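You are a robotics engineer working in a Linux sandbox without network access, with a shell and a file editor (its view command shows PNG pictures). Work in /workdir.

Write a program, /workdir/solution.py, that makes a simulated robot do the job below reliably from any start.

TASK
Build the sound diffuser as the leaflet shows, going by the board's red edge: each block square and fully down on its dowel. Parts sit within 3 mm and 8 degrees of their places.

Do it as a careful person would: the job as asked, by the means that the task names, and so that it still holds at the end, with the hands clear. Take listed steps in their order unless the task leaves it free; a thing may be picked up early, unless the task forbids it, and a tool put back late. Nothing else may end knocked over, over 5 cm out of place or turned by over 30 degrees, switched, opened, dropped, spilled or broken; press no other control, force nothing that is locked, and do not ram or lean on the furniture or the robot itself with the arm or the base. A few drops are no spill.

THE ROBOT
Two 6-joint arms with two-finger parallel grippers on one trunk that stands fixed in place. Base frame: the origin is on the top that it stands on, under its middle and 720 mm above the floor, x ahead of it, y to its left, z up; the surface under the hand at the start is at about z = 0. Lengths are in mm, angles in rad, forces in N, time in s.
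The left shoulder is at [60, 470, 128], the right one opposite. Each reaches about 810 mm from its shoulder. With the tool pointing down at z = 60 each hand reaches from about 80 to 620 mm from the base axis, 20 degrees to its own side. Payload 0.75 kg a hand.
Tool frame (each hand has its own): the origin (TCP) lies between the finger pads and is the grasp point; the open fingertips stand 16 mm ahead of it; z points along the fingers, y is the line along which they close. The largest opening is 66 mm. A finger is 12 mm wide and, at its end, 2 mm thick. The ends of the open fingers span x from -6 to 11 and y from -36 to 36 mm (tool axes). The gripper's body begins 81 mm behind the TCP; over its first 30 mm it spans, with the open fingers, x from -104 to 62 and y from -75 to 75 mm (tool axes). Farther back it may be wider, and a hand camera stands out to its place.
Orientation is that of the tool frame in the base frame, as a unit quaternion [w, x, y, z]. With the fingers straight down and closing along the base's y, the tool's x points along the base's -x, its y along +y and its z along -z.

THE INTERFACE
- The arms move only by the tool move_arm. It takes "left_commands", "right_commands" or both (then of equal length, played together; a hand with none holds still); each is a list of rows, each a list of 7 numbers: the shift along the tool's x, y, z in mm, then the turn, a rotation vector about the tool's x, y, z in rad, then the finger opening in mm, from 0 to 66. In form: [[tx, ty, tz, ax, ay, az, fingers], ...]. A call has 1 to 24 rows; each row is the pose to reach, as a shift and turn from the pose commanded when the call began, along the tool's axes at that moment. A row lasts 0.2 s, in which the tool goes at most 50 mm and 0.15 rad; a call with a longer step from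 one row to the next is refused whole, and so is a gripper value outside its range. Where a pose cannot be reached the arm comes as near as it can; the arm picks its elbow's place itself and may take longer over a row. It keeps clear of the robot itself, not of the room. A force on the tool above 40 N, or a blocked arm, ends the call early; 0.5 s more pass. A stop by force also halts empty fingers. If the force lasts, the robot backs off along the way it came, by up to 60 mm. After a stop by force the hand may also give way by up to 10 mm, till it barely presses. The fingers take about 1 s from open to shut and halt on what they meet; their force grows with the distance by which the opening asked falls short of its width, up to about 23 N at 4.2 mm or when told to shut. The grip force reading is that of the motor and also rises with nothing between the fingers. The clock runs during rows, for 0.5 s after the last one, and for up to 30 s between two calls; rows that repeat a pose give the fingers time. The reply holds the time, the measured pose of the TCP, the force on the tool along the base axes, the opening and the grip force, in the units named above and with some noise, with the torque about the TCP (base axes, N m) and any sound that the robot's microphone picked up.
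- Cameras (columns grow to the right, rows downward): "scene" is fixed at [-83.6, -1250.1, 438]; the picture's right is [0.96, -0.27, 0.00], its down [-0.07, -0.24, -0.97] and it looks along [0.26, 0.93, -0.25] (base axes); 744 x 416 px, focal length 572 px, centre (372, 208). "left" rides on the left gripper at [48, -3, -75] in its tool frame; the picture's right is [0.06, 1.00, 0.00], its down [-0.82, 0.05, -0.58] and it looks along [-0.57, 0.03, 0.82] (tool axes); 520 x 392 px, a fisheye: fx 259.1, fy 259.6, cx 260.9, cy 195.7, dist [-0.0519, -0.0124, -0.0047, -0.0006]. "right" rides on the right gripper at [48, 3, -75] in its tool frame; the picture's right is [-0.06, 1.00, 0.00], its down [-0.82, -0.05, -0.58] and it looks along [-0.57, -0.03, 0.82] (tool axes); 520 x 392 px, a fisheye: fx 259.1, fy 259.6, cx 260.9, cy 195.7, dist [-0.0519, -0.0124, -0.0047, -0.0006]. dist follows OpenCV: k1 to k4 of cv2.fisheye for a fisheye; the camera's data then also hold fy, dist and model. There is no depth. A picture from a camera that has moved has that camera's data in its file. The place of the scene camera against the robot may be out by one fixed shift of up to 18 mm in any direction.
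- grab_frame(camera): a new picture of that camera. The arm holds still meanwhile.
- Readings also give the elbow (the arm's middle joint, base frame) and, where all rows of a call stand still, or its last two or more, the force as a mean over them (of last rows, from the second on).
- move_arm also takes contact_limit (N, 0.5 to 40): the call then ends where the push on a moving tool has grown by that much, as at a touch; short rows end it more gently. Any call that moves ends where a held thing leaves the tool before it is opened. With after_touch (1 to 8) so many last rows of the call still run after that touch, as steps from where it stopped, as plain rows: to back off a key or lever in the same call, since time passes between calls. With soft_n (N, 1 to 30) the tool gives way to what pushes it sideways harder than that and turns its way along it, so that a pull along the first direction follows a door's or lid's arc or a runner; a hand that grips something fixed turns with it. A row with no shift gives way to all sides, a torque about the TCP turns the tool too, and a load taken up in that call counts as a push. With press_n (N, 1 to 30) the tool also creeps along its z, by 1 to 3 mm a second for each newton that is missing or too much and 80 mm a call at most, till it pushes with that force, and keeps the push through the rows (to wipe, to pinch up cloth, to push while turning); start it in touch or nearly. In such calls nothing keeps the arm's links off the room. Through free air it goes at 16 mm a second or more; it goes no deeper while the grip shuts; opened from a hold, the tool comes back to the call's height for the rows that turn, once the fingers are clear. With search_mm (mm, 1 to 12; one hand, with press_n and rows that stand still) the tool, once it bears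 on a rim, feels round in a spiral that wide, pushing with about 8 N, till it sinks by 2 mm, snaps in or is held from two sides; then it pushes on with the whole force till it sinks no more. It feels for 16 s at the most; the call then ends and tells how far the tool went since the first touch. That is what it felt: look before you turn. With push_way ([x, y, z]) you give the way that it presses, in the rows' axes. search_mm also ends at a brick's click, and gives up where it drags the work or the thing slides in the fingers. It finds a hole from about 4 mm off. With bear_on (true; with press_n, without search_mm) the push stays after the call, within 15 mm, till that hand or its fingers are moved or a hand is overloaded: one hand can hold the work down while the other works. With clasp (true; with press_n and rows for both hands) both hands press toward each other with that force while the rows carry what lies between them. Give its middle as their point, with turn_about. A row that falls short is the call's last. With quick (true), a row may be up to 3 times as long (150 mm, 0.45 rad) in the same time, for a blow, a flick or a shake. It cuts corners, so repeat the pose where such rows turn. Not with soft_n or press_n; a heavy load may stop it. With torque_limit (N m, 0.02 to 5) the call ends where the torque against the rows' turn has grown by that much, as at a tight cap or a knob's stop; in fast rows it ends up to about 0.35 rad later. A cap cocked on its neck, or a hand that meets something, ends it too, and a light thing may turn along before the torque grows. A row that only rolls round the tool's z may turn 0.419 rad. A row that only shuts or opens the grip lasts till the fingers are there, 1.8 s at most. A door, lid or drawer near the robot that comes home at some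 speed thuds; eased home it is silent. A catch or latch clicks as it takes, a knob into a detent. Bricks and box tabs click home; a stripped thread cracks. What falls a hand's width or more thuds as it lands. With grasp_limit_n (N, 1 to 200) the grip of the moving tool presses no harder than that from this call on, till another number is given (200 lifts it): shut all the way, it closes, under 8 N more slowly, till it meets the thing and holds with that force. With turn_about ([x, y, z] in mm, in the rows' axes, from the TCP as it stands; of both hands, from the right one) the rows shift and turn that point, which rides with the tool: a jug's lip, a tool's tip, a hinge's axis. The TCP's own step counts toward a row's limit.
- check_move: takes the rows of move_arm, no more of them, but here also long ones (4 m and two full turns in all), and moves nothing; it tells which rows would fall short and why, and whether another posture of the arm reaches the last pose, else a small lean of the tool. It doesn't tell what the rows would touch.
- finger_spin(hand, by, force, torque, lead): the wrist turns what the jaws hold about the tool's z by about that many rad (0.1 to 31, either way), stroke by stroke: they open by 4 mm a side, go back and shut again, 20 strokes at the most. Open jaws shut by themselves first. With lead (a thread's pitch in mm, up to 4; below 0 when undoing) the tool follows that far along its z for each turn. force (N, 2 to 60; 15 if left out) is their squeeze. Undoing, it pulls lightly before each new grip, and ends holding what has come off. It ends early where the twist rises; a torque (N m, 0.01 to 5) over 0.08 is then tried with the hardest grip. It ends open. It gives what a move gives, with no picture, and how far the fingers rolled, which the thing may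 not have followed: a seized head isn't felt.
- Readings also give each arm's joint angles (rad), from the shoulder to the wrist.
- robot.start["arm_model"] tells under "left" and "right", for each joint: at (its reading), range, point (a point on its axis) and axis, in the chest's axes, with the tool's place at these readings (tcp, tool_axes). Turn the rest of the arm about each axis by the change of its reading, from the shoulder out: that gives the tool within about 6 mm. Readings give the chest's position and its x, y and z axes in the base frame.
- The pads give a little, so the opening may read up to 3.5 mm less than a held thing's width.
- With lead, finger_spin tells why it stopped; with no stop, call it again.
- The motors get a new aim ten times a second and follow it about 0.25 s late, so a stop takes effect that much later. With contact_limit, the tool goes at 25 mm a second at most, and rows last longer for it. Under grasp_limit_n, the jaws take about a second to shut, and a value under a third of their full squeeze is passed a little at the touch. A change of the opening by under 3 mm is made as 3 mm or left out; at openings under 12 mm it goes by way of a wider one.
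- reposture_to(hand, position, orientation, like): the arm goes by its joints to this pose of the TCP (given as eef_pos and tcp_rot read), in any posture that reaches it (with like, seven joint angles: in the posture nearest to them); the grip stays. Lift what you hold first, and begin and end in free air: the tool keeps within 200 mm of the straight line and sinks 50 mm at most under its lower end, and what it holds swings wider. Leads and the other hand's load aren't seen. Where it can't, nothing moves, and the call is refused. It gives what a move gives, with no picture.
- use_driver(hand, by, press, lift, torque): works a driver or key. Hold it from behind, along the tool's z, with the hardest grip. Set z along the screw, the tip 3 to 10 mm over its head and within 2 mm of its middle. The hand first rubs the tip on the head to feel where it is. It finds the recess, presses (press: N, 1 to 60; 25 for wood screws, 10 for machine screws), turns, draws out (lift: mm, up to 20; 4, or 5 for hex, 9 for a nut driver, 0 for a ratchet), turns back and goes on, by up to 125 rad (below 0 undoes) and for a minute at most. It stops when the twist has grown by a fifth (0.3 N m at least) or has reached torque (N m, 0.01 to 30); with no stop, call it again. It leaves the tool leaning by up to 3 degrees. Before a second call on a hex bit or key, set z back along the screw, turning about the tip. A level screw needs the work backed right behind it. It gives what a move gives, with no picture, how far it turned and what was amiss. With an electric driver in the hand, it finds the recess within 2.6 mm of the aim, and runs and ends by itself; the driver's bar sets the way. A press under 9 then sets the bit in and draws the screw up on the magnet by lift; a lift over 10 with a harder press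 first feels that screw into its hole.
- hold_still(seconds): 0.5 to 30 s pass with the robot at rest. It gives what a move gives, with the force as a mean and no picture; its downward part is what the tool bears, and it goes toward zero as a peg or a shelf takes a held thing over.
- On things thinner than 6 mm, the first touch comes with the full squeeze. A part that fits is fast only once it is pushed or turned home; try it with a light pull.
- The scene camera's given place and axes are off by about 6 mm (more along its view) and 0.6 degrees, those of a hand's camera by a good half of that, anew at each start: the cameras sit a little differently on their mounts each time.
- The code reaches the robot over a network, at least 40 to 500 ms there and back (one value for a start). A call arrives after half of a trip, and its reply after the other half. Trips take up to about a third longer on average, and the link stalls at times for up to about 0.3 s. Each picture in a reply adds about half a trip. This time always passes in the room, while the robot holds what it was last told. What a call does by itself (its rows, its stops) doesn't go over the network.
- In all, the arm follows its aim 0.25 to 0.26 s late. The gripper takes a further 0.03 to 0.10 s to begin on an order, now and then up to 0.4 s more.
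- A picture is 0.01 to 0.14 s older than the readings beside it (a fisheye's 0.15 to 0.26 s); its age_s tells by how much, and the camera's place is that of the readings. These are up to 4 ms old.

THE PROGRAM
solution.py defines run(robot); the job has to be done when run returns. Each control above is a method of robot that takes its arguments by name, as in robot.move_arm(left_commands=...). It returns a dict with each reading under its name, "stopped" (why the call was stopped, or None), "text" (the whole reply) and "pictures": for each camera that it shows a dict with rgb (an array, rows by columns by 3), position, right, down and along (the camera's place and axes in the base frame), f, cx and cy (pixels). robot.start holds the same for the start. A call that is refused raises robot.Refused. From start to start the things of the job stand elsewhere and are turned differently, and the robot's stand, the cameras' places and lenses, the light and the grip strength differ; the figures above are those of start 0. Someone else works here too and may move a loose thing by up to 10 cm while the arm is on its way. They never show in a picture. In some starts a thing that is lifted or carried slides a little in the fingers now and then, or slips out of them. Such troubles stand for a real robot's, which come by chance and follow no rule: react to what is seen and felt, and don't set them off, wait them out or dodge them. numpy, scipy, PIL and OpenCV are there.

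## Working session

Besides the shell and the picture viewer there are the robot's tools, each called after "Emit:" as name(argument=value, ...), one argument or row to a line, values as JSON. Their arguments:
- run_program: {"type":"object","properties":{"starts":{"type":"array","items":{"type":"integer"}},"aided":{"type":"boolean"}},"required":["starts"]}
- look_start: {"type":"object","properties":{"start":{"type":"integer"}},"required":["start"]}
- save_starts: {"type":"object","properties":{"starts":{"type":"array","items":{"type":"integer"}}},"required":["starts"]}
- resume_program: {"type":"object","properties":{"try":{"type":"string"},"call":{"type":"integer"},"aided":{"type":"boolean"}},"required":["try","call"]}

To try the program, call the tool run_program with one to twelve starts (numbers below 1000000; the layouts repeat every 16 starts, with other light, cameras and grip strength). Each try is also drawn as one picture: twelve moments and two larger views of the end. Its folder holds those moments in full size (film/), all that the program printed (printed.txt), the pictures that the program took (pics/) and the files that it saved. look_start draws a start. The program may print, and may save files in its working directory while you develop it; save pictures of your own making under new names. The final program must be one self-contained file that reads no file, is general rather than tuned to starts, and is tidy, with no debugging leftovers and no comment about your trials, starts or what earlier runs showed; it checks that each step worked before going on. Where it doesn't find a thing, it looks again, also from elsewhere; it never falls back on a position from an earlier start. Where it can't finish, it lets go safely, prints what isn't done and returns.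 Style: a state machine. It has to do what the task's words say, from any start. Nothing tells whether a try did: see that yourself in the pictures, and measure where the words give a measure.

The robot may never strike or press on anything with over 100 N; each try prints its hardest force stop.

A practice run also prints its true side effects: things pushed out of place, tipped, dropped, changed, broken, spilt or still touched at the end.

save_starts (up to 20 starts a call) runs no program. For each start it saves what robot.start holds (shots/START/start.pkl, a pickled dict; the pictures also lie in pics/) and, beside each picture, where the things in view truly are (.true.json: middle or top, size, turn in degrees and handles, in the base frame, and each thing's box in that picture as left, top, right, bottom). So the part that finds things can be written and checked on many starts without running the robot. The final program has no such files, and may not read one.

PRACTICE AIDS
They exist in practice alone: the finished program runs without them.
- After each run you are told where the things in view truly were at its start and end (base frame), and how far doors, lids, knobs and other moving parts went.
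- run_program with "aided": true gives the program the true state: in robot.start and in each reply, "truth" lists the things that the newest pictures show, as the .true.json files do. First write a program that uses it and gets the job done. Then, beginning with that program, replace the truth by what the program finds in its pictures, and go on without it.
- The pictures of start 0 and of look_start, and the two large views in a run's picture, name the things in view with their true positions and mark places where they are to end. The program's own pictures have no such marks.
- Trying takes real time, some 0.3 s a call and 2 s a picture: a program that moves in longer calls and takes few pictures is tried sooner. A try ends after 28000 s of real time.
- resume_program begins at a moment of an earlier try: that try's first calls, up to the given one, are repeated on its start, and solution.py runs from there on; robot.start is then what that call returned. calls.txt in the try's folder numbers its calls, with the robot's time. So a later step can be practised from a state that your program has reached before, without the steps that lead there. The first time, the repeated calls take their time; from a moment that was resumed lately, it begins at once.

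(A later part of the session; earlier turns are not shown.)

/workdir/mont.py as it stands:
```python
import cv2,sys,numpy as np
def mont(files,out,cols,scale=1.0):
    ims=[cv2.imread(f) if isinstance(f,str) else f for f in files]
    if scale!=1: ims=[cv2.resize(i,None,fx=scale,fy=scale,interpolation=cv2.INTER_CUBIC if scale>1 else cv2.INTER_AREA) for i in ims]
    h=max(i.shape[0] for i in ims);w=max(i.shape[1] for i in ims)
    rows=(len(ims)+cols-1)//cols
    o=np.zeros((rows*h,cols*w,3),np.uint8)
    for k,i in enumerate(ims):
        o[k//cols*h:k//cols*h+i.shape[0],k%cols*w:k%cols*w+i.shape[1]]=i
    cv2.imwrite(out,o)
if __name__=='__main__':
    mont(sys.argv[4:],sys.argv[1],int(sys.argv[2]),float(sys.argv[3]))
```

```bash
cd /workdir && cat runs/006_start0/printed.txt | sed 's/  */ /g'; F=(runs/006_start0/pics/*_right.png); echo ${#F[@]}; python3 mont.py v/a.png 4 0.95 ${F[@]:1:7} ${F[@]:26:2} ${F[@]:28:1} ${F[@]:31:4} ${F[@]:40:1} ${F[@]:42:1}
```

```text
rep [260.0 330.0 230.0] err [-0.7 -2.2 -3.9] [0.8 0.7 0.0] F [2.4 -3.9 2.3] g 66.0 2.7 
rep [260.0 -330.0 230.0] err [0.5 1.5 -3.4] [-0.6 0.8 -0.0] F [3.4 3.7 2.6] g 66.0 4.3 
go [345.0 -176.0 200.0] err [-2.5 -7.6 -7.3] [-1.1 1.1 -0.6] F [-3.5 -4.1 -2.4] g 66.0 6.7 
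go [345.0 -176.0 95.0] err [0.7 -3.3 -1.6] [-0.3 0.4 -0.6] F [1.2 0.6 1.7] g 66.0 8.1 
dith [345.0 -176.0 85.0] err [-2.4 -2.2 -7.2] [-0.8 1.1 0.0] F [-1.9 -0.6 -0.5] g 66.0 11.0 
dith [345.0 -176.0 85.0] err [-0.2 0.5 -2.0] [-0.9 1.0 0.1] F [1.3 0.6 -0.4] g 66.0 13.6 
go [345.0 -176.0 55.0] err [1.4 1.8 6.4] [-0.5 0.4 0.2] F [-0.1 1.0 2.8] g 66.0 15.0 
dith [345.0 -176.0 50.0] err [0.3 -0.4 0.6] [-1.1 0.8 0.1] F [-0.3 1.1 -0.1] g 66.0 17.7 
dith [345.0 -176.0 50.0] err [-0.3 -0.2 -0.1] [-1.0 1.0 0.2] F [1.1 0.8 -1.2] g 66.0 20.3 
shut [345.0 -176.0 50.0] err [-0.6 -0.2 0.0] [-1.0 1.1 -0.1] F [-1.8 -0.2 -0.8] g 37.0 22.5 left_mean force: [1.4, -1.4, 0.49] right_mean force: [-1.39, -1.32, -0.07]
go [345.0 -176.0 185.0] err [-0.6 0.1 -8.8] [-1.6 1.7 0.4] F [0.0 0.5 -3.3] g 37.0 24.5 
go [328.0 0.0 168.0] err [0.5 -2.2 -5.7] [-1.4 1.0 0.4] F [-4.8 -7.6 -2.9] g 37.0 26.3 
go [328.0 0.0 98.0] err [3.8 0.3 2.9] [-0.9 0.4 -0.3] F [0.7 1.5 2.0] g 37.0 28.1 
dith [328.0 0.0 89.0] err [2.3 -1.1 -5.9] [-1.6 0.9 -0.2] F [2.6 2.5 -0.4] g 37.0 30.8 
dith [328.0 0.0 89.0] err [-1.2 0.8 -3.5] [-1.8 1.0 0.2] F [3.8 6.2 -0.5] g 37.0 33.4 
dith [328.0 0.0 89.0] err [-1.8 -1.2 -2.0] [-2.2 1.3 0.2] F [2.0 3.0 -1.5] g 37.0 36.0 
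 down [328.0 0.0 77.0] err [0.2 1.9 10.6] [-1.3 0.6 0.2] F [-1.4 -2.8 0.0] g 37.0 37.6 
 down [328.0 0.0 71.0] err [1.5 3.7 14.7] [-0.9 0.3 0.1] F [-0.1 1.1 2.8] g 37.0 38.9 
 down [328.0 0.0 65.0] err [1.4 4.7 17.4] [-0.4 0.3 0.0] F [1.6 3.0 7.5] g 37.0 40.1 
 down [328.0 0.0 59.0] err [2.2 6.9 22.6] [0.4 0.0 -0.1] F [0.8 1.8 11.6] g 37.0 41.3 
go [329.5 0.0 98.0] err [-1.5 1.4 -0.3] [-2.1 1.3 0.6] F [-2.0 -4.2 -2.9] g 37.0 42.7 
dith [329.5 0.0 89.0] err [2.0 3.1 6.5] [-1.2 0.7 0.1] F [1.9 4.5 1.6] g 37.0 45.4 
dith [329.5 0.0 89.0] err [-0.9 -1.7 -5.2] [-1.9 1.1 -0.0] F [1.2 2.9 -0.6] g 37.0 48.0 
dith [329.5 0.0 89.0] err [-0.9 -0.7 1.7] [-2.0 1.2 0.2] F [-2.0 -2.9 -1.6] g 37.0 50.6 
 down [329.5 0.0 77.0] err [1.9 3.0 11.2] [-0.8 0.5 0.2] F [-0.1 1.1 2.5] g 37.0 52.4 
 down [329.5 0.0 71.0] err [1.2 2.2 11.6] [-0.8 0.4 0.1] F [1.1 2.1 3.9] g 37.0 53.6 
 down [329.5 0.0 65.0] err [-0.1 4.2 14.2] [-0.4 0.7 0.3] F [-1.3 1.1 5.0] g 37.0 54.9 
 down [329.5 0.0 59.0] err [-0.2 3.6 14.7] [-0.5 0.8 0.2] F [-1.2 0.8 5.7] g 37.0 56.1 
go [330.5 0.0 98.0] err [-2.1 0.2 -8.5] [-2.5 1.7 0.6] F [-1.5 -1.1 -4.2] g 37.0 57.5 
dith [330.5 0.0 89.0] err [0.8 -0.5 -2.1] [-2.2 1.3 0.1] F [-1.5 -1.2 -1.6] g 37.0 60.2 
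dith [330.5 0.0 89.0] err [1.5 0.2 0.2] [-2.0 1.1 -0.1] F [0.8 1.6 -1.9] g 37.0 62.8 
dith [330.5 0.0 89.0] err [0.3 -0.3 -0.0] [-2.0 1.1 -0.2] F [3.4 2.9 -1.0] g 37.0 65.4 
 down [330.5 0.0 77.0] err [2.0 1.6 8.5] [-1.2 0.6 -0.5] F [2.2 4.3 1.4] g 37.0 67.0 
 down [330.5 0.0 71.0] err [1.9 1.5 11.3] [-1.1 0.5 -0.5] F [1.2 2.2 1.2] g 37.0 68.2 
 down [330.5 0.0 65.0] err [2.4 3.4 17.1] [-0.4 0.3 -0.5] F [1.2 0.7 7.6] g 37.0 69.5 
 down [330.5 0.0 59.0] err [2.7 5.9 21.9] [0.3 0.0 -0.6] F [1.4 2.5 10.9] g 37.0 70.7 
go [331.5 0.0 98.0] err [-2.2 -0.4 -4.2] [-2.4 1.5 0.1] F [-1.7 -1.8 -3.6] g 37.0 72.1 
dith [331.5 0.0 89.0] err [-1.2 0.7 1.5] [-1.9 1.1 -0.1] F [-0.1 -1.2 -1.5] g 37.0 74.7 
dith [331.5 0.0 89.0] err [-0.8 1.0 0.8] [-1.8 1.1 0.3] F [-1.1 -1.7 -2.8] g 37.0 77.4 
dith [331.5 0.0 89.0] err [0.7 1.2 -0.1] [-1.6 0.9 -0.0] F [4.0 6.3 0.5] g 37.0 80.0 
 down [331.5 0.0 77.0] err [0.5 1.4 4.7] [-1.1 0.8 0.0] F [4.0 6.3 3.1] g 37.0 81.8 
 down [331.5 0.0 71.0] err [0.4 1.7 10.7] [-0.4 0.5 0.1] F [2.3 5.1 7.7] g 37.0 83.0 
 down [331.5 0.0 65.0] err [0.6 3.2 16.1] [0.1 0.3 -0.0] F [2.6 4.1 10.0] g 37.0 84.2 
 down [331.5 0.0 59.0] err [1.2 5.0 21.7] [0.7 0.2 -0.1] F [0.5 3.1 10.9] g 37.0 85.5 
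go [333.0 0.0 98.0] err [-3.1 -1.3 -4.1] [-1.8 1.4 0.5] F [-2.4 -3.4 -3.1] g 37.0 86.9 
dith [333.0 0.0 89.0] err [0.3 -1.1 -0.1] [-1.6 1.0 -0.0] F [1.7 3.2 -0.7] g 37.0 89.5 
dith [333.0 0.0 89.0] err [0.6 -1.2 0.4] [-1.6 0.9 -0.0] F [0.7 1.2 -0.7] g 37.0 92.2 
dith [333.0 0.0 89.0] err [0.1 0.6 1.1] [-1.4 0.8 -0.0] F [3.1 4.2 0.8] g 37.0 94.8 
 down [333.0 0.0 77.0] err [1.1 2.1 8.2] [-0.8 0.3 -0.2] F [0.5 2.3 2.2] g 37.0 96.6 
 down [333.0 0.0 71.0] err [0.8 2.1 10.7] [-0.6 0.2 -0.1] F [1.5 2.6 5.1] g 37.0 97.8 
 down [333.0 0.0 65.0] err [1.2 4.5 15.5] [0.1 -0.0 -0.2] F [2.3 3.5 10.8] g 37.0 99.0 
 down [333.0 0.0 59.0] err [1.2 6.6 20.4] [0.9 -0.2 -0.3] F [1.6 4.7 12.1] g 37.0 100.2 
go [328.0 2.0 98.0] err [0.5 -4.1 -11.5] [-2.6 1.6 -0.2] F [0.4 -1.1 -3.9] g 37.0 101.7 
dith [328.0 2.0 89.0] err [0.4 -1.2 -2.9] [-1.8 1.0 0.1] F [2.0 3.2 -1.3] g 37.0 104.3 
dith [328.0 2.0 89.0] err [-0.9 0.7 2.0] [-1.8 1.2 -0.1] F [-0.7 -1.5 -1.6] g 37.0 106.9 
dith [328.0 2.0 89.0] err [-0.8 0.5 -0.5] [-1.6 1.0 -0.0] F [1.4 2.0 -0.3] g 37.0 109.6 
 down [328.0 2.0 77.0] err [0.9 2.5 8.7] [-0.9 0.4 -0.1] F [1.6 3.1 1.5] g 37.0 111.2 
 down [328.0 2.0 71.0] err [0.9 2.5 10.5] [-0.7 0.3 -0.1] F [0.3 1.4 2.4] g 37.0 112.4 
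 down [328.0 2.0 65.0] err [0.8 4.4 14.0] [-0.2 0.3 -0.2] F [0.0 2.2 4.6] g 37.0 113.7 
 down [328.0 2.0 59.0] err [-0.3 5.1 15.1] [-0.0 0.3 -0.1] F [1.0 2.3 6.5] g 37.0 114.9 
go [328.0 3.5 98.0] err [-2.0 -0.3 -6.4] [-2.3 1.5 0.5] F [-2.2 -1.5 -2.9] g 37.0 116.3 
dith [328.0 3.5 89.0] err [-0.1 0.4 -0.1] [-1.7 1.1 0.2] F [1.6 3.7 0.2] g 37.0 118.9 
dith [328.0 3.5 89.0] err [0.4 -0.1 0.0] [-1.8 1.0 0.2] F [1.3 2.2 -0.9] g 37.0 121.5 
dith [328.0 3.5 89.0] err [-0.8 -1.0 -1.2] [-2.1 1.3 0.1] F [-0.4 -2.0 -1.7] g 37.0 124.2 
 down [328.0 3.5 77.0] err [2.2 3.1 11.5] [-0.9 0.5 -0.0] F [-0.1 1.5 2.3] g 37.0 125.8 
 down [328.0 3.5 71.0] err [2.4 3.2 11.9] [-0.8 0.5 -0.0] F [1.1 1.3 2.7] g 37.0 127.0 
 down [328.0 3.5 65.0] err [2.1 3.8 13.9] [-0.6 0.4 -0.1] F [-0.2 1.3 3.1] g 37.0 128.3 
 down [328.0 3.5 59.0] err [1.7 5.5 18.6] [0.1 0.4 -0.0] F [0.8 3.6 8.9] g 37.0 129.5 
go [328.0 -2.0 98.0] err [-1.6 0.7 -9.2] [-2.7 1.8 0.6] F [0.0 0.2 -4.3] g 37.0 130.9 
dith [328.0 -2.0 89.0] err [0.8 1.6 -1.3] [-1.9 1.2 0.2] F [2.5 3.5 -0.5] g 37.0 133.5 
dith [328.0 -2.0 89.0] err [-0.4 -0.8 0.4] [-1.9 1.3 0.1] F [-0.5 0.9 -0.6] g 37.0 136.2 
dith [328.0 -2.0 89.0] err [0.2 -0.4 1.1] [-2.0 1.2 0.1] F [0.6 -0.2 -1.4] g 37.0 138.8 
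 down [328.0 -2.0 77.0] err [2.3 2.4 10.5] [-0.9 0.6 0.0] F [0.2 2.1 2.0] g 37.0 140.6 
 down [328.0 -2.0 71.0] err [2.7 2.6 11.7] [-0.8 0.5 -0.0] F [1.1 1.7 2.8] g 37.0 141.8 
 down [328.0 -2.0 65.0] err [2.6 3.7 15.2] [-0.4 0.3 -0.1] F [1.5 1.6 5.6] g 37.0 143.1 
 down [328.0 -2.0 59.0] err [3.0 5.8 20.4] [0.3 0.1 -0.2] F [1.2 3.3 10.3] g 37.0 144.3 
go [328.0 -3.5 98.0] err [-0.7 0.2 -7.4] [-2.6 1.7 0.2] F [-0.6 -1.8 -4.0] g 37.0 145.7 
dith [328.0 -3.5 89.0] err [1.0 1.2 -1.1] [-1.9 1.1 -0.2] F [4.2 7.3 -0.2] g 37.0 148.3 
dith [328.0 -3.5 89.0] err [0.3 0.0 -1.2] [-2.0 1.2 0.1] F [3.0 4.9 -0.9] g 37.0 150.9 
dith [328.0 -3.5 89.0] err [0.1 -0.4 -0.8] [-2.0 1.2 0.1] F [0.8 3.1 -1.8] g 37.0 153.6 
 down [328.0 -3.5 77.0] err [1.4 1.7 8.3] [-1.1 0.8 -0.1] F [2.2 4.8 -0.7] g 37.0 155.1 
 down [328.0 -3.5 71.0] err [1.3 1.8 10.5] [-0.8 0.6 0.0] F [2.0 4.3 1.2] g 37.0 156.4 
 down [328.0 -3.5 65.0] err [1.3 3.7 15.6] [-0.0 0.3 -0.4] F [2.9 5.8 7.7] g 37.0 157.6 
 down [328.0 -3.5 59.0] err [1.8 4.9 20.9] [0.5 0.1 -0.1] F [1.9 5.8 10.1] g 37.0 158.8 
go [328.0 0.0 98.0] err [0.5 -1.9 1.7] [-1.7 1.2 0.2] F [-2.3 -4.5 -2.3] g 37.0 160.2 
dith [328.0 0.0 89.0] err [1.0 -1.0 4.3] [-1.7 0.9 -0.2] F [1.6 2.1 -2.3] g 37.0 162.9 
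dith [328.0 0.0 89.0] err [-1.8 2.5 2.0] [-1.4 0.9 0.1] F [1.7 2.9 0.8] g 37.0 165.6 
dith [328.0 0.0 89.0] err [-0.3 0.3 -0.9] [-1.6 0.9 0.1] F [2.4 3.8 0.5] g 37.0 168.2 
 down [328.0 0.0 77.0] err [0.8 1.5 7.0] [-0.9 0.4 -0.0] F [1.8 2.2 1.5] g 37.0 169.8 
 down [328.0 0.0 71.0] err [0.3 1.4 9.4] [-0.8 0.4 0.1] F [1.2 3.4 3.7] g 37.0 171.1 
 down [328.0 0.0 65.0] err [1.2 3.4 14.5] [-0.1 0.2 -0.0] F [0.8 1.7 5.6] g 37.0 172.3 
 down [328.0 0.0 59.0] err [-1.7 4.2 14.6] [-0.3 0.5 0.1] F [-0.1 1.2 8.0] g 37.0 173.5 
open [328.0 0.0 65.0] err [-1.3 0.5 4.7] [-1.0 0.6 0.3] F [-1.8 -2.5 -0.1] g 49.9 175.1 left_mean force: [-0.18, -0.09, 0.13] right_mean force: [-1.42, -1.32, 0.73]
go [328.0 0.0 168.0] err [0.9 1.1 -11.0] [-2.6 1.6 0.6] F [-0.5 0.0 -2.7] g 49.9 177.1 
go [368.0 -285.0 200.0] err [7.0 2.1 6.0] [-0.7 1.1 -0.1] F [6.2 1.1 1.4] g 49.9 179.5 
go [368.0 -285.0 145.0] err [3.1 1.1 14.5] [-0.4 0.4 0.2] F [0.9 1.3 2.1] g 49.9 180.6 
dith [368.0 -285.0 135.0] err [2.6 -0.4 7.6] [-0.5 0.8 -0.0] F [4.5 1.0 0.6] g 49.9 183.2 
dith [368.0 -285.0 135.0] err [-1.7 0.4 0.2] [-0.4 0.9 -0.1] F [4.3 1.8 0.3] g 49.9 185.8 
go [368.0 -285.0 105.0] err [1.3 0.9 4.7] [-0.3 0.7 -0.0] F [0.9 0.7 2.9] g 49.9 187.4 
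dith [368.0 -285.0 93.0] err [-1.6 0.1 -0.3] [-0.5 1.2 -0.2] F [0.2 0.1 0.7] g 49.9 190.0 
dith [368.0 -285.0 93.0] err [-0.5 0.1 -0.8] [-0.6 1.2 0.2] F [2.0 -0.2 0.1] g 49.9 192.8 
shut [368.0 -285.0 93.0] err [-0.7 0.2 -0.6] [-0.5 1.2 0.2] F [1.2 0.2 0.0] g 37.4 194.6 left_mean force: [-0.08, 0.14, -0.09] right_mean force: [1.32, 0.85, -0.16]
go [368.0 -285.0 235.0] err [0.9 1.2 -6.1] [-0.9 2.0 -0.1] F [0.0 0.2 -3.6] g 37.4 196.5 
go [288.0 0.0 221.0] err [1.5 -3.9 -5.4] [-1.4 1.1 -0.0] F [-4.2 -6.0 -3.8] g 37.4 198.9 
go [288.0 0.0 186.0] err [3.5 -1.9 1.8] [-0.9 0.5 -0.5] F [1.1 1.3 1.5] g 37.4 199.9 
dith [288.0 0.0 173.0] err [2.3 1.0 0.8] [-0.9 0.6 0.1] F [1.2 2.3 2.8] g 37.4 202.5 
dith [288.0 0.0 173.0] err [1.7 -1.4 -5.9] [-1.4 0.6 -0.0] F [0.2 1.9 0.8] g 37.4 205.2 
dith [288.0 0.0 173.0] err [-1.7 -1.2 -2.7] [-2.1 1.1 0.1] F [-1.3 -2.6 -2.5] g 37.4 207.8 
 down [288.0 0.0 161.0] err [0.3 1.7 9.3] [-1.2 0.4 -0.0] F [0.4 1.1 1.3] g 37.4 209.4 
 down [288.0 0.0 146.0] err [0.5 4.2 18.1] [0.1 0.1 -0.1] F [0.2 1.6 8.2] g 37.4 211.4 
 down [288.0 0.0 131.0] err [-0.7 9.7 30.9] [1.9 -0.5 0.1] F [0.5 3.5 15.1] g 37.4 213.4 
 down [288.0 0.0 120.0] err [-5.8 13.7 36.9] [2.9 -0.6 0.6] F [-1.0 6.3 16.0] g 37.6 215.0 
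 down [288.0 0.0 114.0] err [-0.9 1.2 10.5] [-0.9 0.5 -0.1] F [0.5 1.2 1.7] g 37.4 216.4 
 down [288.0 0.0 108.0] err [-0.6 3.0 14.5] [-0.3 0.4 -0.1] F [0.0 1.3 5.6] g 37.4 217.8 
 down [288.0 0.0 102.0] err [0.0 5.2 19.9] [0.4 0.2 -0.3] F [-0.5 1.2 8.7] g 37.4 219.2 
open [288.0 0.0 108.0] err [-1.7 1.1 5.6] [-1.3 0.8 0.4] F [-1.0 -0.6 0.0] g 50.2 220.8 left_mean force: [-0.14, -0.35, 0.0] right_mean force: [-1.58, -1.29, 0.13]
go [288.0 0.0 211.0] err [0.3 3.2 -8.3] [-2.5 1.4 0.5] F [-0.4 0.3 -3.5] g 50.2 222.8 
 
43
```

View /workdir/v/a.png

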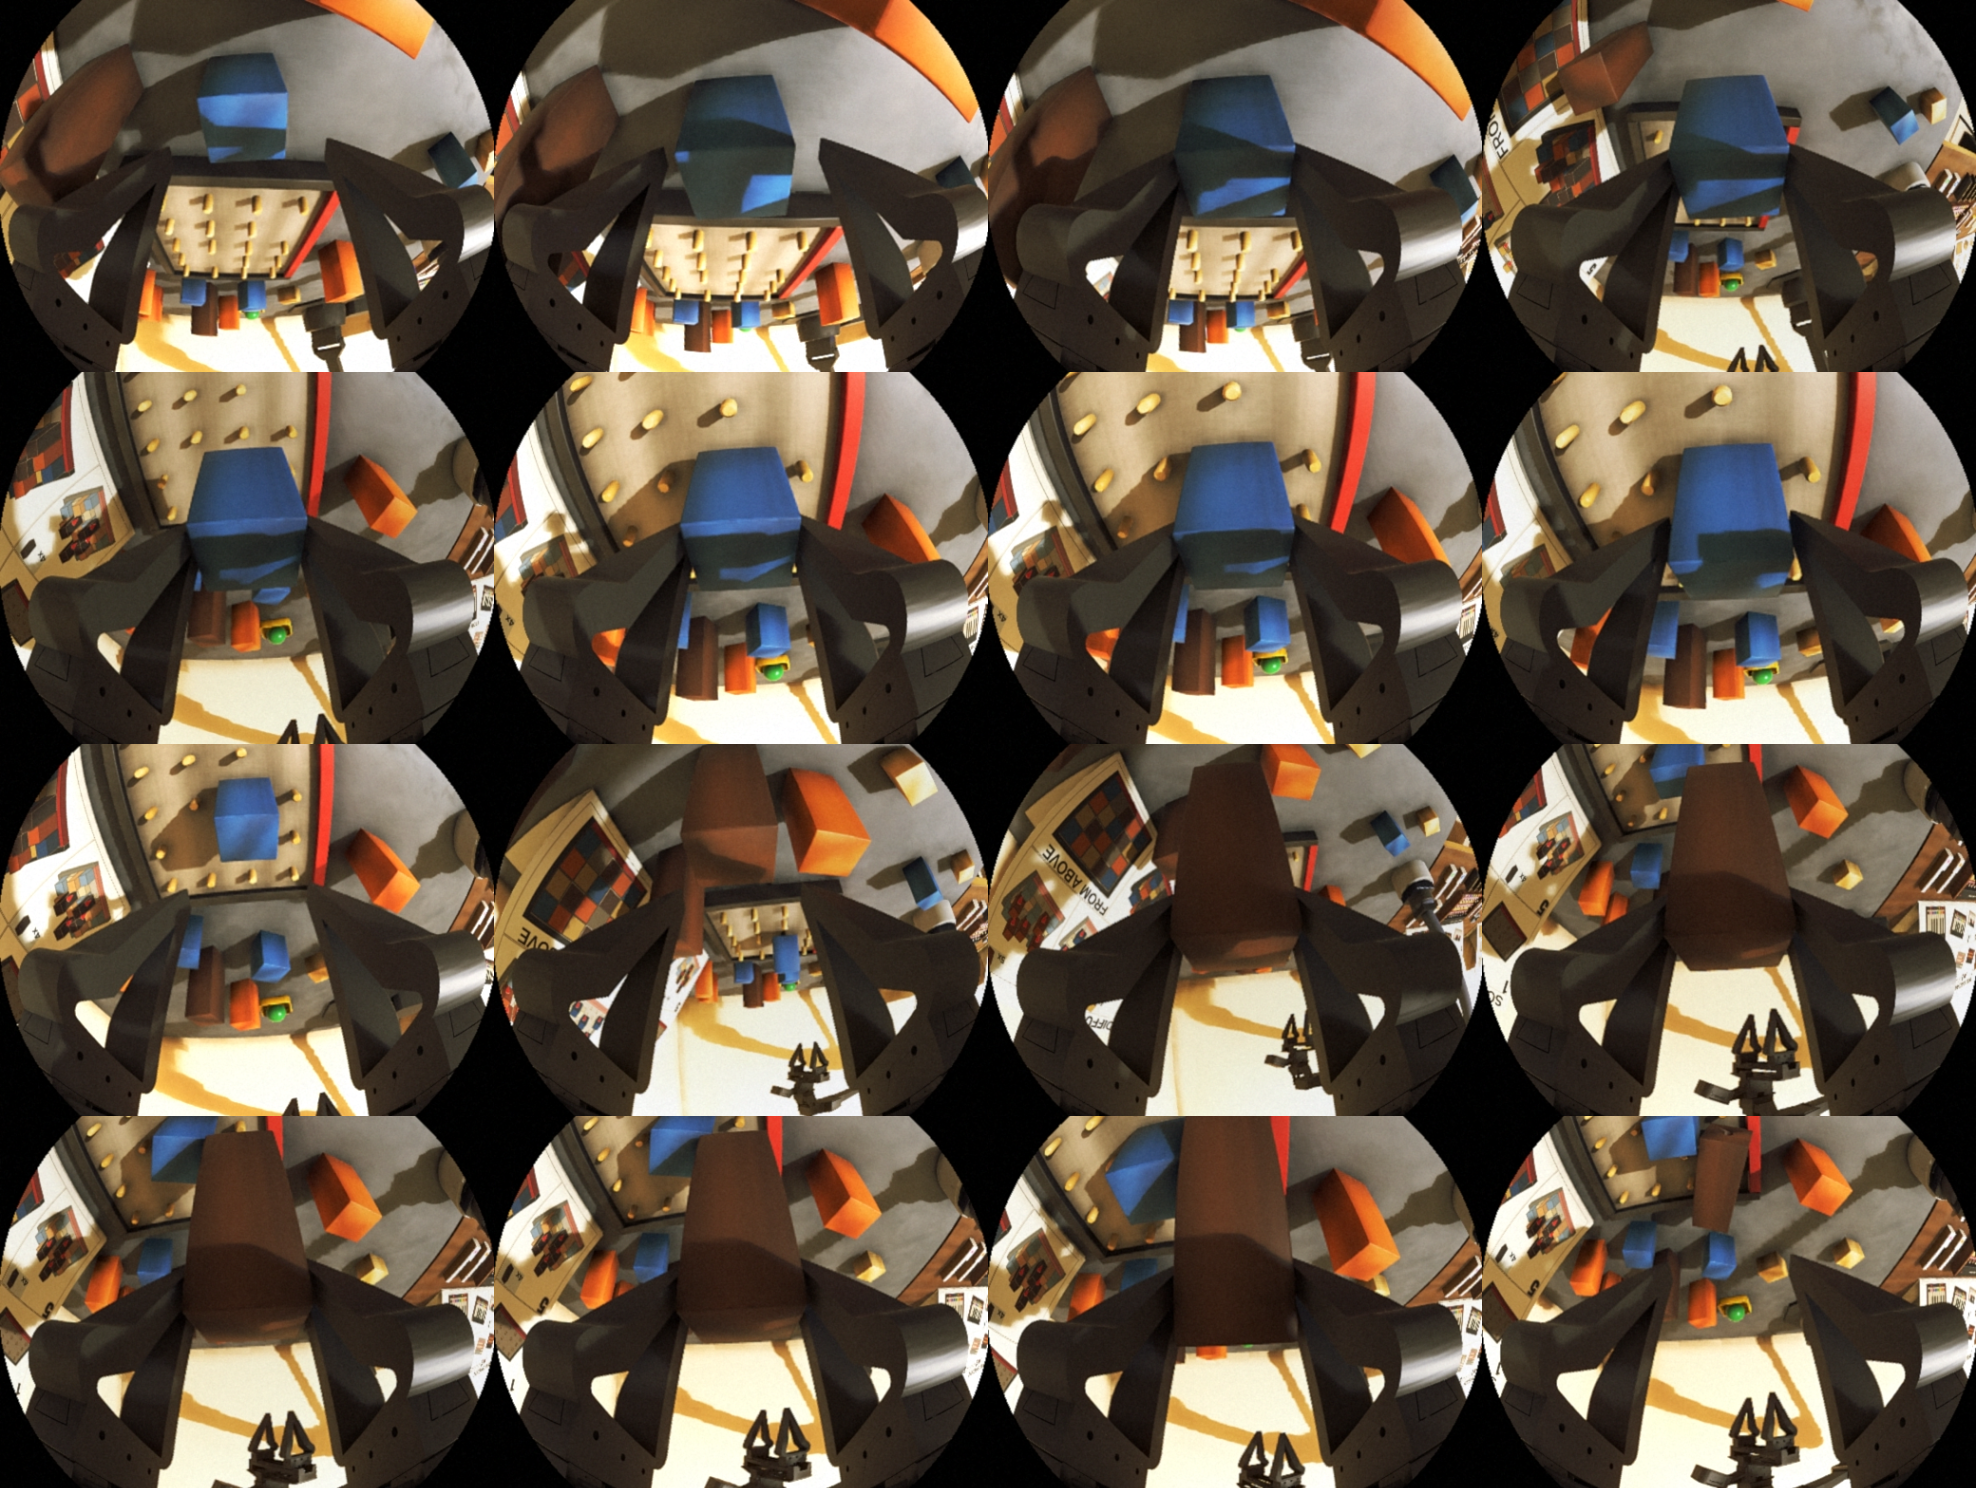

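```bash
cd /workdir && ls && cat kin.py && cat vis.py
```

```text
cal1.pkl
cal2.pkl
exp_head.py
geo.py
kin.py
mont.py
pics
runs
shots
solution.py
start0
t1.py
t2.py
t3.py
t4.py
t5.py
t6.py
t7.py
t8.py
t9.py
v
vis.py
import numpy as np, cv2, pickle
from scipy.spatial.transform import Rotation as Rot
def rv(w): return cv2.Rodrigues(np.asarray(w,float))[0]
def pose(R,p):
    T=np.eye(4);T[:3,:3]=R;T[:3,3]=p;return T
def logR(R): return Rot.from_matrix(R).as_rotvec()
def q2R(q): return Rot.from_quat([q[1],q[2],q[3],q[0]]).as_matrix()
def Rz(a): c,s=np.cos(a),np.sin(a); return np.array([[c,-s,0],[s,c,0],[0,0,1]])
def Ry(a): c,s=np.cos(a),np.sin(a); return np.array([[c,0,s],[0,1,0],[-s,0,c]])
DOWN=np.diag([-1.,1,-1])
JJ=[0,1,3,4,5,6]
SH={'left':np.array([60,470,128.]),'right':np.array([60,-470,128.])}
SG={'left':np.array([-1,1,1,-1,1,-1]),'right':np.ones(6)}
UP=np.array([59.55,0,300]);L1=np.linalg.norm(UP);A1=np.arctan2(59.55,300);L2=300;L3=199.74
RNG=np.array([[-3.054,3.054],[-1.815,1.2217],[0.0349,3.1067],[-3.054,3.054],[-1.8326,2.199],[-3.054,3.054]])
def fk(h,q,full=False):
    R1=Rz(q[0]);R2=R1@Ry(q[1]);R3=R2@Ry(q[2]);R4=R3@Rz(q[3]);R5=R4@Ry(q[4]);R6=R5@Rz(q[5])
    s=SH[h];e=s+R2@UP;w=e+R3[:,2]*L2;T=pose(R6,w+R6[:,2]*L3)
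    if not full: return T
    return T,np.array([s,s,e,w,w,w]),np.array([R1[:,2],R1[:,1],R1[:,1],R3[:,2],R4[:,1],R5[:,2]])
def ik(h,T):
    w=T[:3,3]-L3*T[:3,2]-SH[h];d=np.linalg.norm(w)
    c=(d*d-L1*L1-L2*L2)/(2*L1*L2)
    if abs(c)>=1: return None
    b=np.arccos(c);q1=np.arctan2(w[1],w[0])
    q2=np.arctan2(np.hypot(w[0],w[1]),w[2])-np.arctan2(L2*np.sin(b),L1+L2*c)-A1;q3=b+A1
    M=(Rz(q1)@Ry(q2+q3)).T@T[:3,:3]
    return np.array([q1,q2,q3,np.arctan2(M[1,2],M[0,2]),np.arccos(np.clip(M[2,2],-1,1)),np.arctan2(M[2,1],-M[2,0])])
def ok(h,T):
    q=ik(h,T)
    return q is not None and (q>RNG[:,0]+.08).all() and (q<RNG[:,1]-.08).all() and q[2]>0.45 and q[4]>.3
def tool(p,yaw,tilt):
    return pose(Rz(np.radians(yaw))@Ry(-np.radians(tilt))@DOWN,p)
def read(r,h): return pose(q2R(r[h+'_tcp_rot']),r[h+'_eef_pos'])
def joints(r,h): return np.array(r[h+'_joint angles'])[JJ]*SG[h]
from kin import *
from scipy.optimize import least_squares
YELLOW,BLUE,ORANGE,BROWN,RED,FLOOR,DOWEL,GREY,PAPER=range(9)
HEIGHT={YELLOW:30,BLUE:55,ORANGE:80,BROWN:105}
PALETTE={YELLOW:[(252,205,100),(250,235,160),(190,140,65),(100,68,32)],
BLUE:[(71,92,137),(29,35,38),(50,75,115),(100,140,210),(40,52,62)],
ORANGE:[(249,128,50),(126,52,20),(200,80,28),(250,170,110),(80,30,12)],
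BROWN:[(102,65,45),(53,31,21),(80,46,32),(32,18,13),(130,90,70)],
RED:[(255,86,67),(200,45,35),(110,25,18)],
FLOOR:[(159,132,92),(96,73,45),(200,175,135),(130,105,70)],
DOWEL:[(255,238,128),(222,171,79),(150,105,40)],
GREY:[(59,51,39),(126,121,110),(38,31,27),(190,189,191),(85,80,72),(20,17,15),(100,98,98)],
PAPER:[(250,250,245)]}
def feat(rgb):
    l=np.log(np.asarray(rgb,np.float32)+12)
    return np.stack([l.mean(-1)*3,(l[...,0]-l[...,1])*14,(l[...,1]-l[...,2])*11],-1)
def classify(rgb):
    f=feat(rgb).reshape(-1,3);out=[]
    for k in range(9):
        s=feat(PALETTE[k]);out.append(np.exp(-.5*np.minimum(((f**2).sum(1)[:,None]-2*f@s.T+(s**2).sum(1)),150)).sum(1)+1e-6)
    o=np.stack(out,-1);return (o/o.sum(-1,keepdims=True)).reshape(*np.shape(rgb)[:-1],9).astype(np.float32)
def apply(T,X): return X@T[:3,:3].T+T[:3,3]
def inv(T): return pose(T[:3,:3].T,-T[:3,:3].T@T[:3,3])
def moved(T,tw,c):
    R=rv(tw[3:]);return pose(R,c-R@c+tw[:3])@T
def campose(p): return pose(Rot.from_matrix(np.array([p['right'],p['down'],p['along']]).T).as_matrix(),p['position'])
def mount(h):
    s=1 if h=='right' else -1;a=np.arctan2(.575,.8182)
    return pose(Rz(s*.06)@Ry(-a)@Rz(np.pi/2),[47.9,s*2.88,-74.9])
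FINGER=np.array([[10,0,16],[-3,0,16],[10,3,16],[30,0,-47],[30,24,-47],[30,30,-65],[30,0,-65],[-23,5,-59],[-23,5,-76],[12,60,-74],[15,45,-58],[-23,40,-76]],float)
class View:
    def __init__(s,p,M=None,opening=66,gain=1):
        s.f=np.array([p['f'],p['fy']]);s.c=np.array([p['cx'],p['cy']]);s.k=p['dist']
        s.rgb=p['rgb'].astype(np.float32)*np.float32(gain);s.T=campose(p);s.M=M
        s.prob=classify(cv2.GaussianBlur(s.rgb,(0,0),.7))
        H,W=s.rgb.shape[:2]
        m=np.zeros((H,W),np.uint8);cv2.circle(m,(int(s.c[0]),int(s.c[1])),255,1,-1);m[:2]=m[-2:]=0
        for sg in(1,-1):
            F=(FINGER+[0,opening/2,0])*[1,sg,1]
            t=np.linspace(0,1,12)[:,None]
            f=np.zeros_like(m)
            for a in F:
                for b in F:
                    u=s.pix(apply(inv(M),np.r_[a+(b-a)*t,b+(F[0]-b)*t,F[0]+(a-F[0])*t]))
                    cv2.fillPoly(f,[np.round(u).astype(np.int32)],1)
            m[cv2.dilate(f,np.ones((13,13),np.uint8))>0]=0
        s.free=m>0
    def pix(s,c):
        r=np.hypot(c[...,0],c[...,1])+1e-9;th=np.arctan2(r,c[...,2]);k=s.k;t2=np.minimum(th,1.3)**2
        return c[...,:2]*(th*(1+t2*(k[0]+t2*(k[1]+t2*(k[2]+t2*k[3]))))/r)[...,None]*s.f+s.c
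    def project(s,X): return s.pix((X-s.T[:3,3])@s.T[:3,:3])
    def rays(s,u):
        x=(u-s.c)/s.f;d=np.hypot(x[...,0],x[...,1])+1e-9;th=np.linspace(0,1.3,300);k=s.k;t2=th*th
        a=np.interp(d,th*(1+t2*(k[0]+t2*(k[1]+t2*(k[2]+t2*k[3])))),th)
        return np.concatenate([x*(np.sin(a)/d)[...,None],np.cos(a)[...,None]],-1)@s.T[:3,:3].T
    def sees(s,u):
        H,W=s.free.shape;i=np.round(u).astype(int)
        return s.free[np.clip(i[...,1],0,H-1),np.clip(i[...,0],0,W-1)]
class Box:
    def __init__(s,kind,T,size,owner=None): s.kind=kind;s.T=T;s.half=np.array(size)/2;s.owner=owner
def cast(o,D,boxes):
    R=np.array([b.T[:3,:3] for b in boxes]);C=np.array([b.T[:3,3] for b in boxes]);Hf=np.array([b.half for b in boxes])[:,None]
    ol=np.einsum('bi,bij->bj',o-C,R)[:,None];dl=1/(D@R+1e-12)
    mid=-ol*dl;w=Hf*np.abs(dl)
    near=(mid-w).max(2);far=(mid+w).min(2)
    near[(near>far)|(near<0)]=np.inf
    i=near.argmin(0);t=near.min(0);return np.where(np.isfinite(t),i,-1),t
def samples(v,boxes,gap=5):
    o=v.T[:3,3];L=[];Tn=[];I=[]
    for i,b in enumerate(boxes):
        e=apply(inv(b.T),o);dist=np.linalg.norm(e)
        if (b.T[:3,3]-o)@v.T[:3,2]<0.2*dist and b.half.max()<60: continue
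        if b.kind==DOWEL:
            a=np.arctan2(e[1],e[0]);steep=np.hypot(e[0],e[1])/dist
            az=np.radians([90,90,-90,-90,135,180,-135])+a;z=np.array([.3,-.3,.3,-.3,.75,.75,.75])
            L.append(np.c_[np.cos(az),np.sin(az),z]);Tn.append(np.c_[-np.sin(az),np.cos(az),0*z]@b.T[:3,:3].T);I+=[i]*7
            continue
        for a in range(3):
            j,k=(a+1)%3,(a+2)%3
            for sj in(1,-1):
                for sk in(1,-1):
                    if e[j]*sj<b.half[j] and e[k]*sk<b.half[k]: continue
                    m=np.zeros(3);m[j]=sj;m[k]=sk;d=m*b.half-e;n=np.linalg.norm(d)
                    n=int(2*b.half[a]*260*np.sqrt(1-(d[a]/n)**2)/n/gap)
                    if n<1: continue
                    n=min(n,60);x=np.tile(m,(n,1));x[:,a]=(np.arange(n)+1)/(n+1)*2-1
                    L.append(x);Tn.append(np.tile(b.T[:3,a],(n,1)));I+=[i]*n
    return np.concatenate(L),np.concatenate(Tn),np.array(I)
def world(boxes,L,I):
    R=np.array([b.T[:3,:3]*b.half for b in boxes]);C=np.array([b.T[:3,3] for b in boxes])
    return np.einsum('nij,nj->ni',R[I],L)+C[I]
def grab(im,U): return cv2.remap(im,U.astype(np.float32),None,cv2.INTER_LINEAR,borderMode=cv2.BORDER_REPLICATE)
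class Edges: pass
def edges(v,boxes,reach,gap=5):
    o=v.T[:3,3];L,Tn,I=samples(v,boxes,gap);X=world(boxes,L,I);u=v.project(X)
    t=v.project(X+Tn*.1)-u;t/=np.linalg.norm(t,axis=1)[:,None]+1e-12;n=t[:,::-1]*[1,-1]
    k=v.sees(u+3*n)&v.sees(u-3*n);L,I,X,u,t,n=L[k],I[k],X[k],u[k],t[k],n[k]
    if len(I)==0: return None
    kinds=np.array([b.kind for b in boxes]+[GREY]);solid=[i for i,b in enumerate(boxes) if b.kind!=DOWEL];sb=[boxes[i] for i in solid];solid=np.array(solid+[-1])
    d=np.linalg.norm(X-o,axis=1);N=len(I)
    hit,dep=cast(o,np.r_[(X-o)/d[:,None],v.rays(u-.6*n),v.rays(u+.6*n),v.rays(u-2.5*n),v.rays(u+2.5*n)],sb);hit=solid[hit].reshape(5,N);dep=dep.reshape(5,N)
    ka,kb=kinds[hit[1]],kinds[hit[2]]
    k=(dep[0]>d-1)&(ka==kinds[hit[3]])&(kb==kinds[hit[4]])
    dw=kinds[I]==DOWEL
    if dw.any():
        out=((v.project(world(boxes,L*[1.2,1.2,1],I))-u)*n).sum(1)>0
        ka=np.where(dw&out,DOWEL,ka);kb=np.where(dw&~out,DOWEL,kb)
    k&=(ka!=kb)|((ka<RED)&(reach<=3))
    if reach>6: k&=~dw
    E=Edges();E.L,E.I,E.X,E.u,t,E.n,E.ka,E.kb=[a[k] for a in(L,I,X,u,t,n,ka,kb)]
    if not k.any(): return None
    w=3;s=np.arange(-reach-w-1,reach+w+2);U=E.u[:,None]+s[None,:,None]*E.n[:,None];N=len(U);ar=np.arange(N)
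    C=sum(grab(v.rgb,U+a*t[:,None]) for a in(-1.5,0,1.5))/3
    P=np.concatenate([grab(v.prob[...,a:a+3],U) for a in(0,3,6)],-1)
    pa,pb=P[ar,:,E.ka],P[ar,:,E.kb]
    for kk,pp in((E.ka,pa),(E.kb,pb)):
        pp+=P[...,YELLOW]*(kk==DOWEL)[:,None]+P[...,DOWEL]*(kk==YELLOW)[:,None]
    tot=pa+pb+.02;pa=pa/tot;pb=pb/tot
    m=len(s);sl=lambda A,a:A[:,w+a:m-w+a]
    side=lambda A,g:(sl(A,g)+sl(A,2*g)+sl(A,3*g))/3
    step=np.clip(((side(pa,-1)-side(pa,1))+(side(pb,1)-side(pb,-1)))/2,0,1)
    dirn=side(C,1)-side(C,-1);con=np.linalg.norm(dirn,axis=2)
    g=np.linalg.norm(sl(C,1)-sl(C,-1),axis=2)
    same=E.ka==E.kb
    rel=g/(sl(C,0).mean(2)+25)
    peak=(g[:,1:-1]>=g[:,:-2])&(g[:,1:-1]>=g[:,2:])
    sc=(np.where(same[:,None],.5,step)*rel/(rel+.12))[:,1:-1]*peak
    j=(sc*(1-.3*(s[w+1:m-w-1]/reach)**2)).argmax(1);E.q=sc[ar,j]
    a,b,c=g[ar,j],g[ar,j+1],g[ar,j+2]
    E.r=j-reach+np.clip(.5*(a-c)/np.minimum(a-2*b+c,-1e-6),-.5,.5)
    E.w=np.clip((E.q-.15)/.35,0,1);E.target=E.u+E.r[:,None]*E.n
    return E
def grad(v,E): return np.stack([((v.project(E.X+.01*e)-v.project(E.X))*E.n).sum(1)*100 for e in np.eye(3)],1)
def fitcam(v,boxes,reaches=(12,8,5,3,2),sp=5,sr=.05,centre=None):
    T0=v.T.copy();x=np.zeros(6);c=centre if centre is not None else T0[:3,3];Wp=np.diag([1/sp**2]*3+[1/sr**2]*3)
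    for reach in reaches:
        E=edges(v,boxes,reach)
        if E is None: return None,None
        for it in range(4):
            g=grad(v,E);J=-np.c_[g,np.cross(E.X-c-x[:3],g)];r=((E.target-v.project(E.X))*E.n).sum(1)
            sg=max(reach/4,.5);w=E.w/(1+(r/sg)**2)/(sg*sg*4)
            H=J.T@(J*w[:,None]);x+=np.linalg.solve(H+Wp,J.T@(w*r)-Wp@x);v.T=moved(T0,x,c)
    E.res=r;return E,H
def board(T,d):
    pitch,fz,tz,wd,gx,gy,dh,dr=d;a=2*pitch+gx;b=2.5*pitch+gy
    B=[Box(RED,T@pose(np.eye(3),[-a-wd/2,0,tz/2]),[wd,2*b,tz]),Box(GREY,T@pose(np.eye(3),[a+wd/2,0,tz/2]),[wd,2*b,tz]),Box(FLOOR,T@pose(np.eye(3),[0,0,fz/2]),[2*a,2*b,fz])]
    B+=[Box(GREY,T@pose(np.eye(3),[0,s*(b+wd/2),tz/2]),[2*(a+wd),wd,tz]) for s in(1,-1)]
    for r in range(4):
        for c in range(5):
            if (r,c) not in((0,3),(2,1)): B.append(Box(DOWEL,T@pose(np.eye(3),[(r-1.5)*pitch,(2-c)*pitch,fz+dh/2]),[2*dr,2*dr,dh]))
    return B
def truthboxes(th):
    K={v:k for k,v in HEIGHT.items()}
    return [Box(K[int(t['size'][2])],pose(Rz(np.radians(t['yaw'])),[*t['centre'][:2],np.mean(t['foot_top_z'])]),t['size']) for t in th]
COL=np.array([(0,230,255),(255,80,0),(0,120,255),(30,50,120),(0,0,255),(130,180,200),(0,255,150),(90,90,90),(255,255,255)],np.float32)
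def draw(v,E,sc=2):
    im=np.clip(v.rgb[...,::-1],0,255).astype(np.uint8).copy();im[~v.free]=im[~v.free]*.6+[40,0,0]
    im=cv2.resize(im,None,fx=sc,fy=sc,interpolation=cv2.INTER_CUBIC)
    if E is not None:
      for a,b,w,n in zip(v.project(E.X),E.target,E.w,E.n):
        e=(b-a)@n
        cv2.circle(im,tuple(((a+.5)*sc*16-8).astype(int).tolist()),20,(0,0,255) if w<.1 else (0,255,0) if abs(e)<1 else (255,0,255),-1,cv2.LINE_AA,4)
    return im
```

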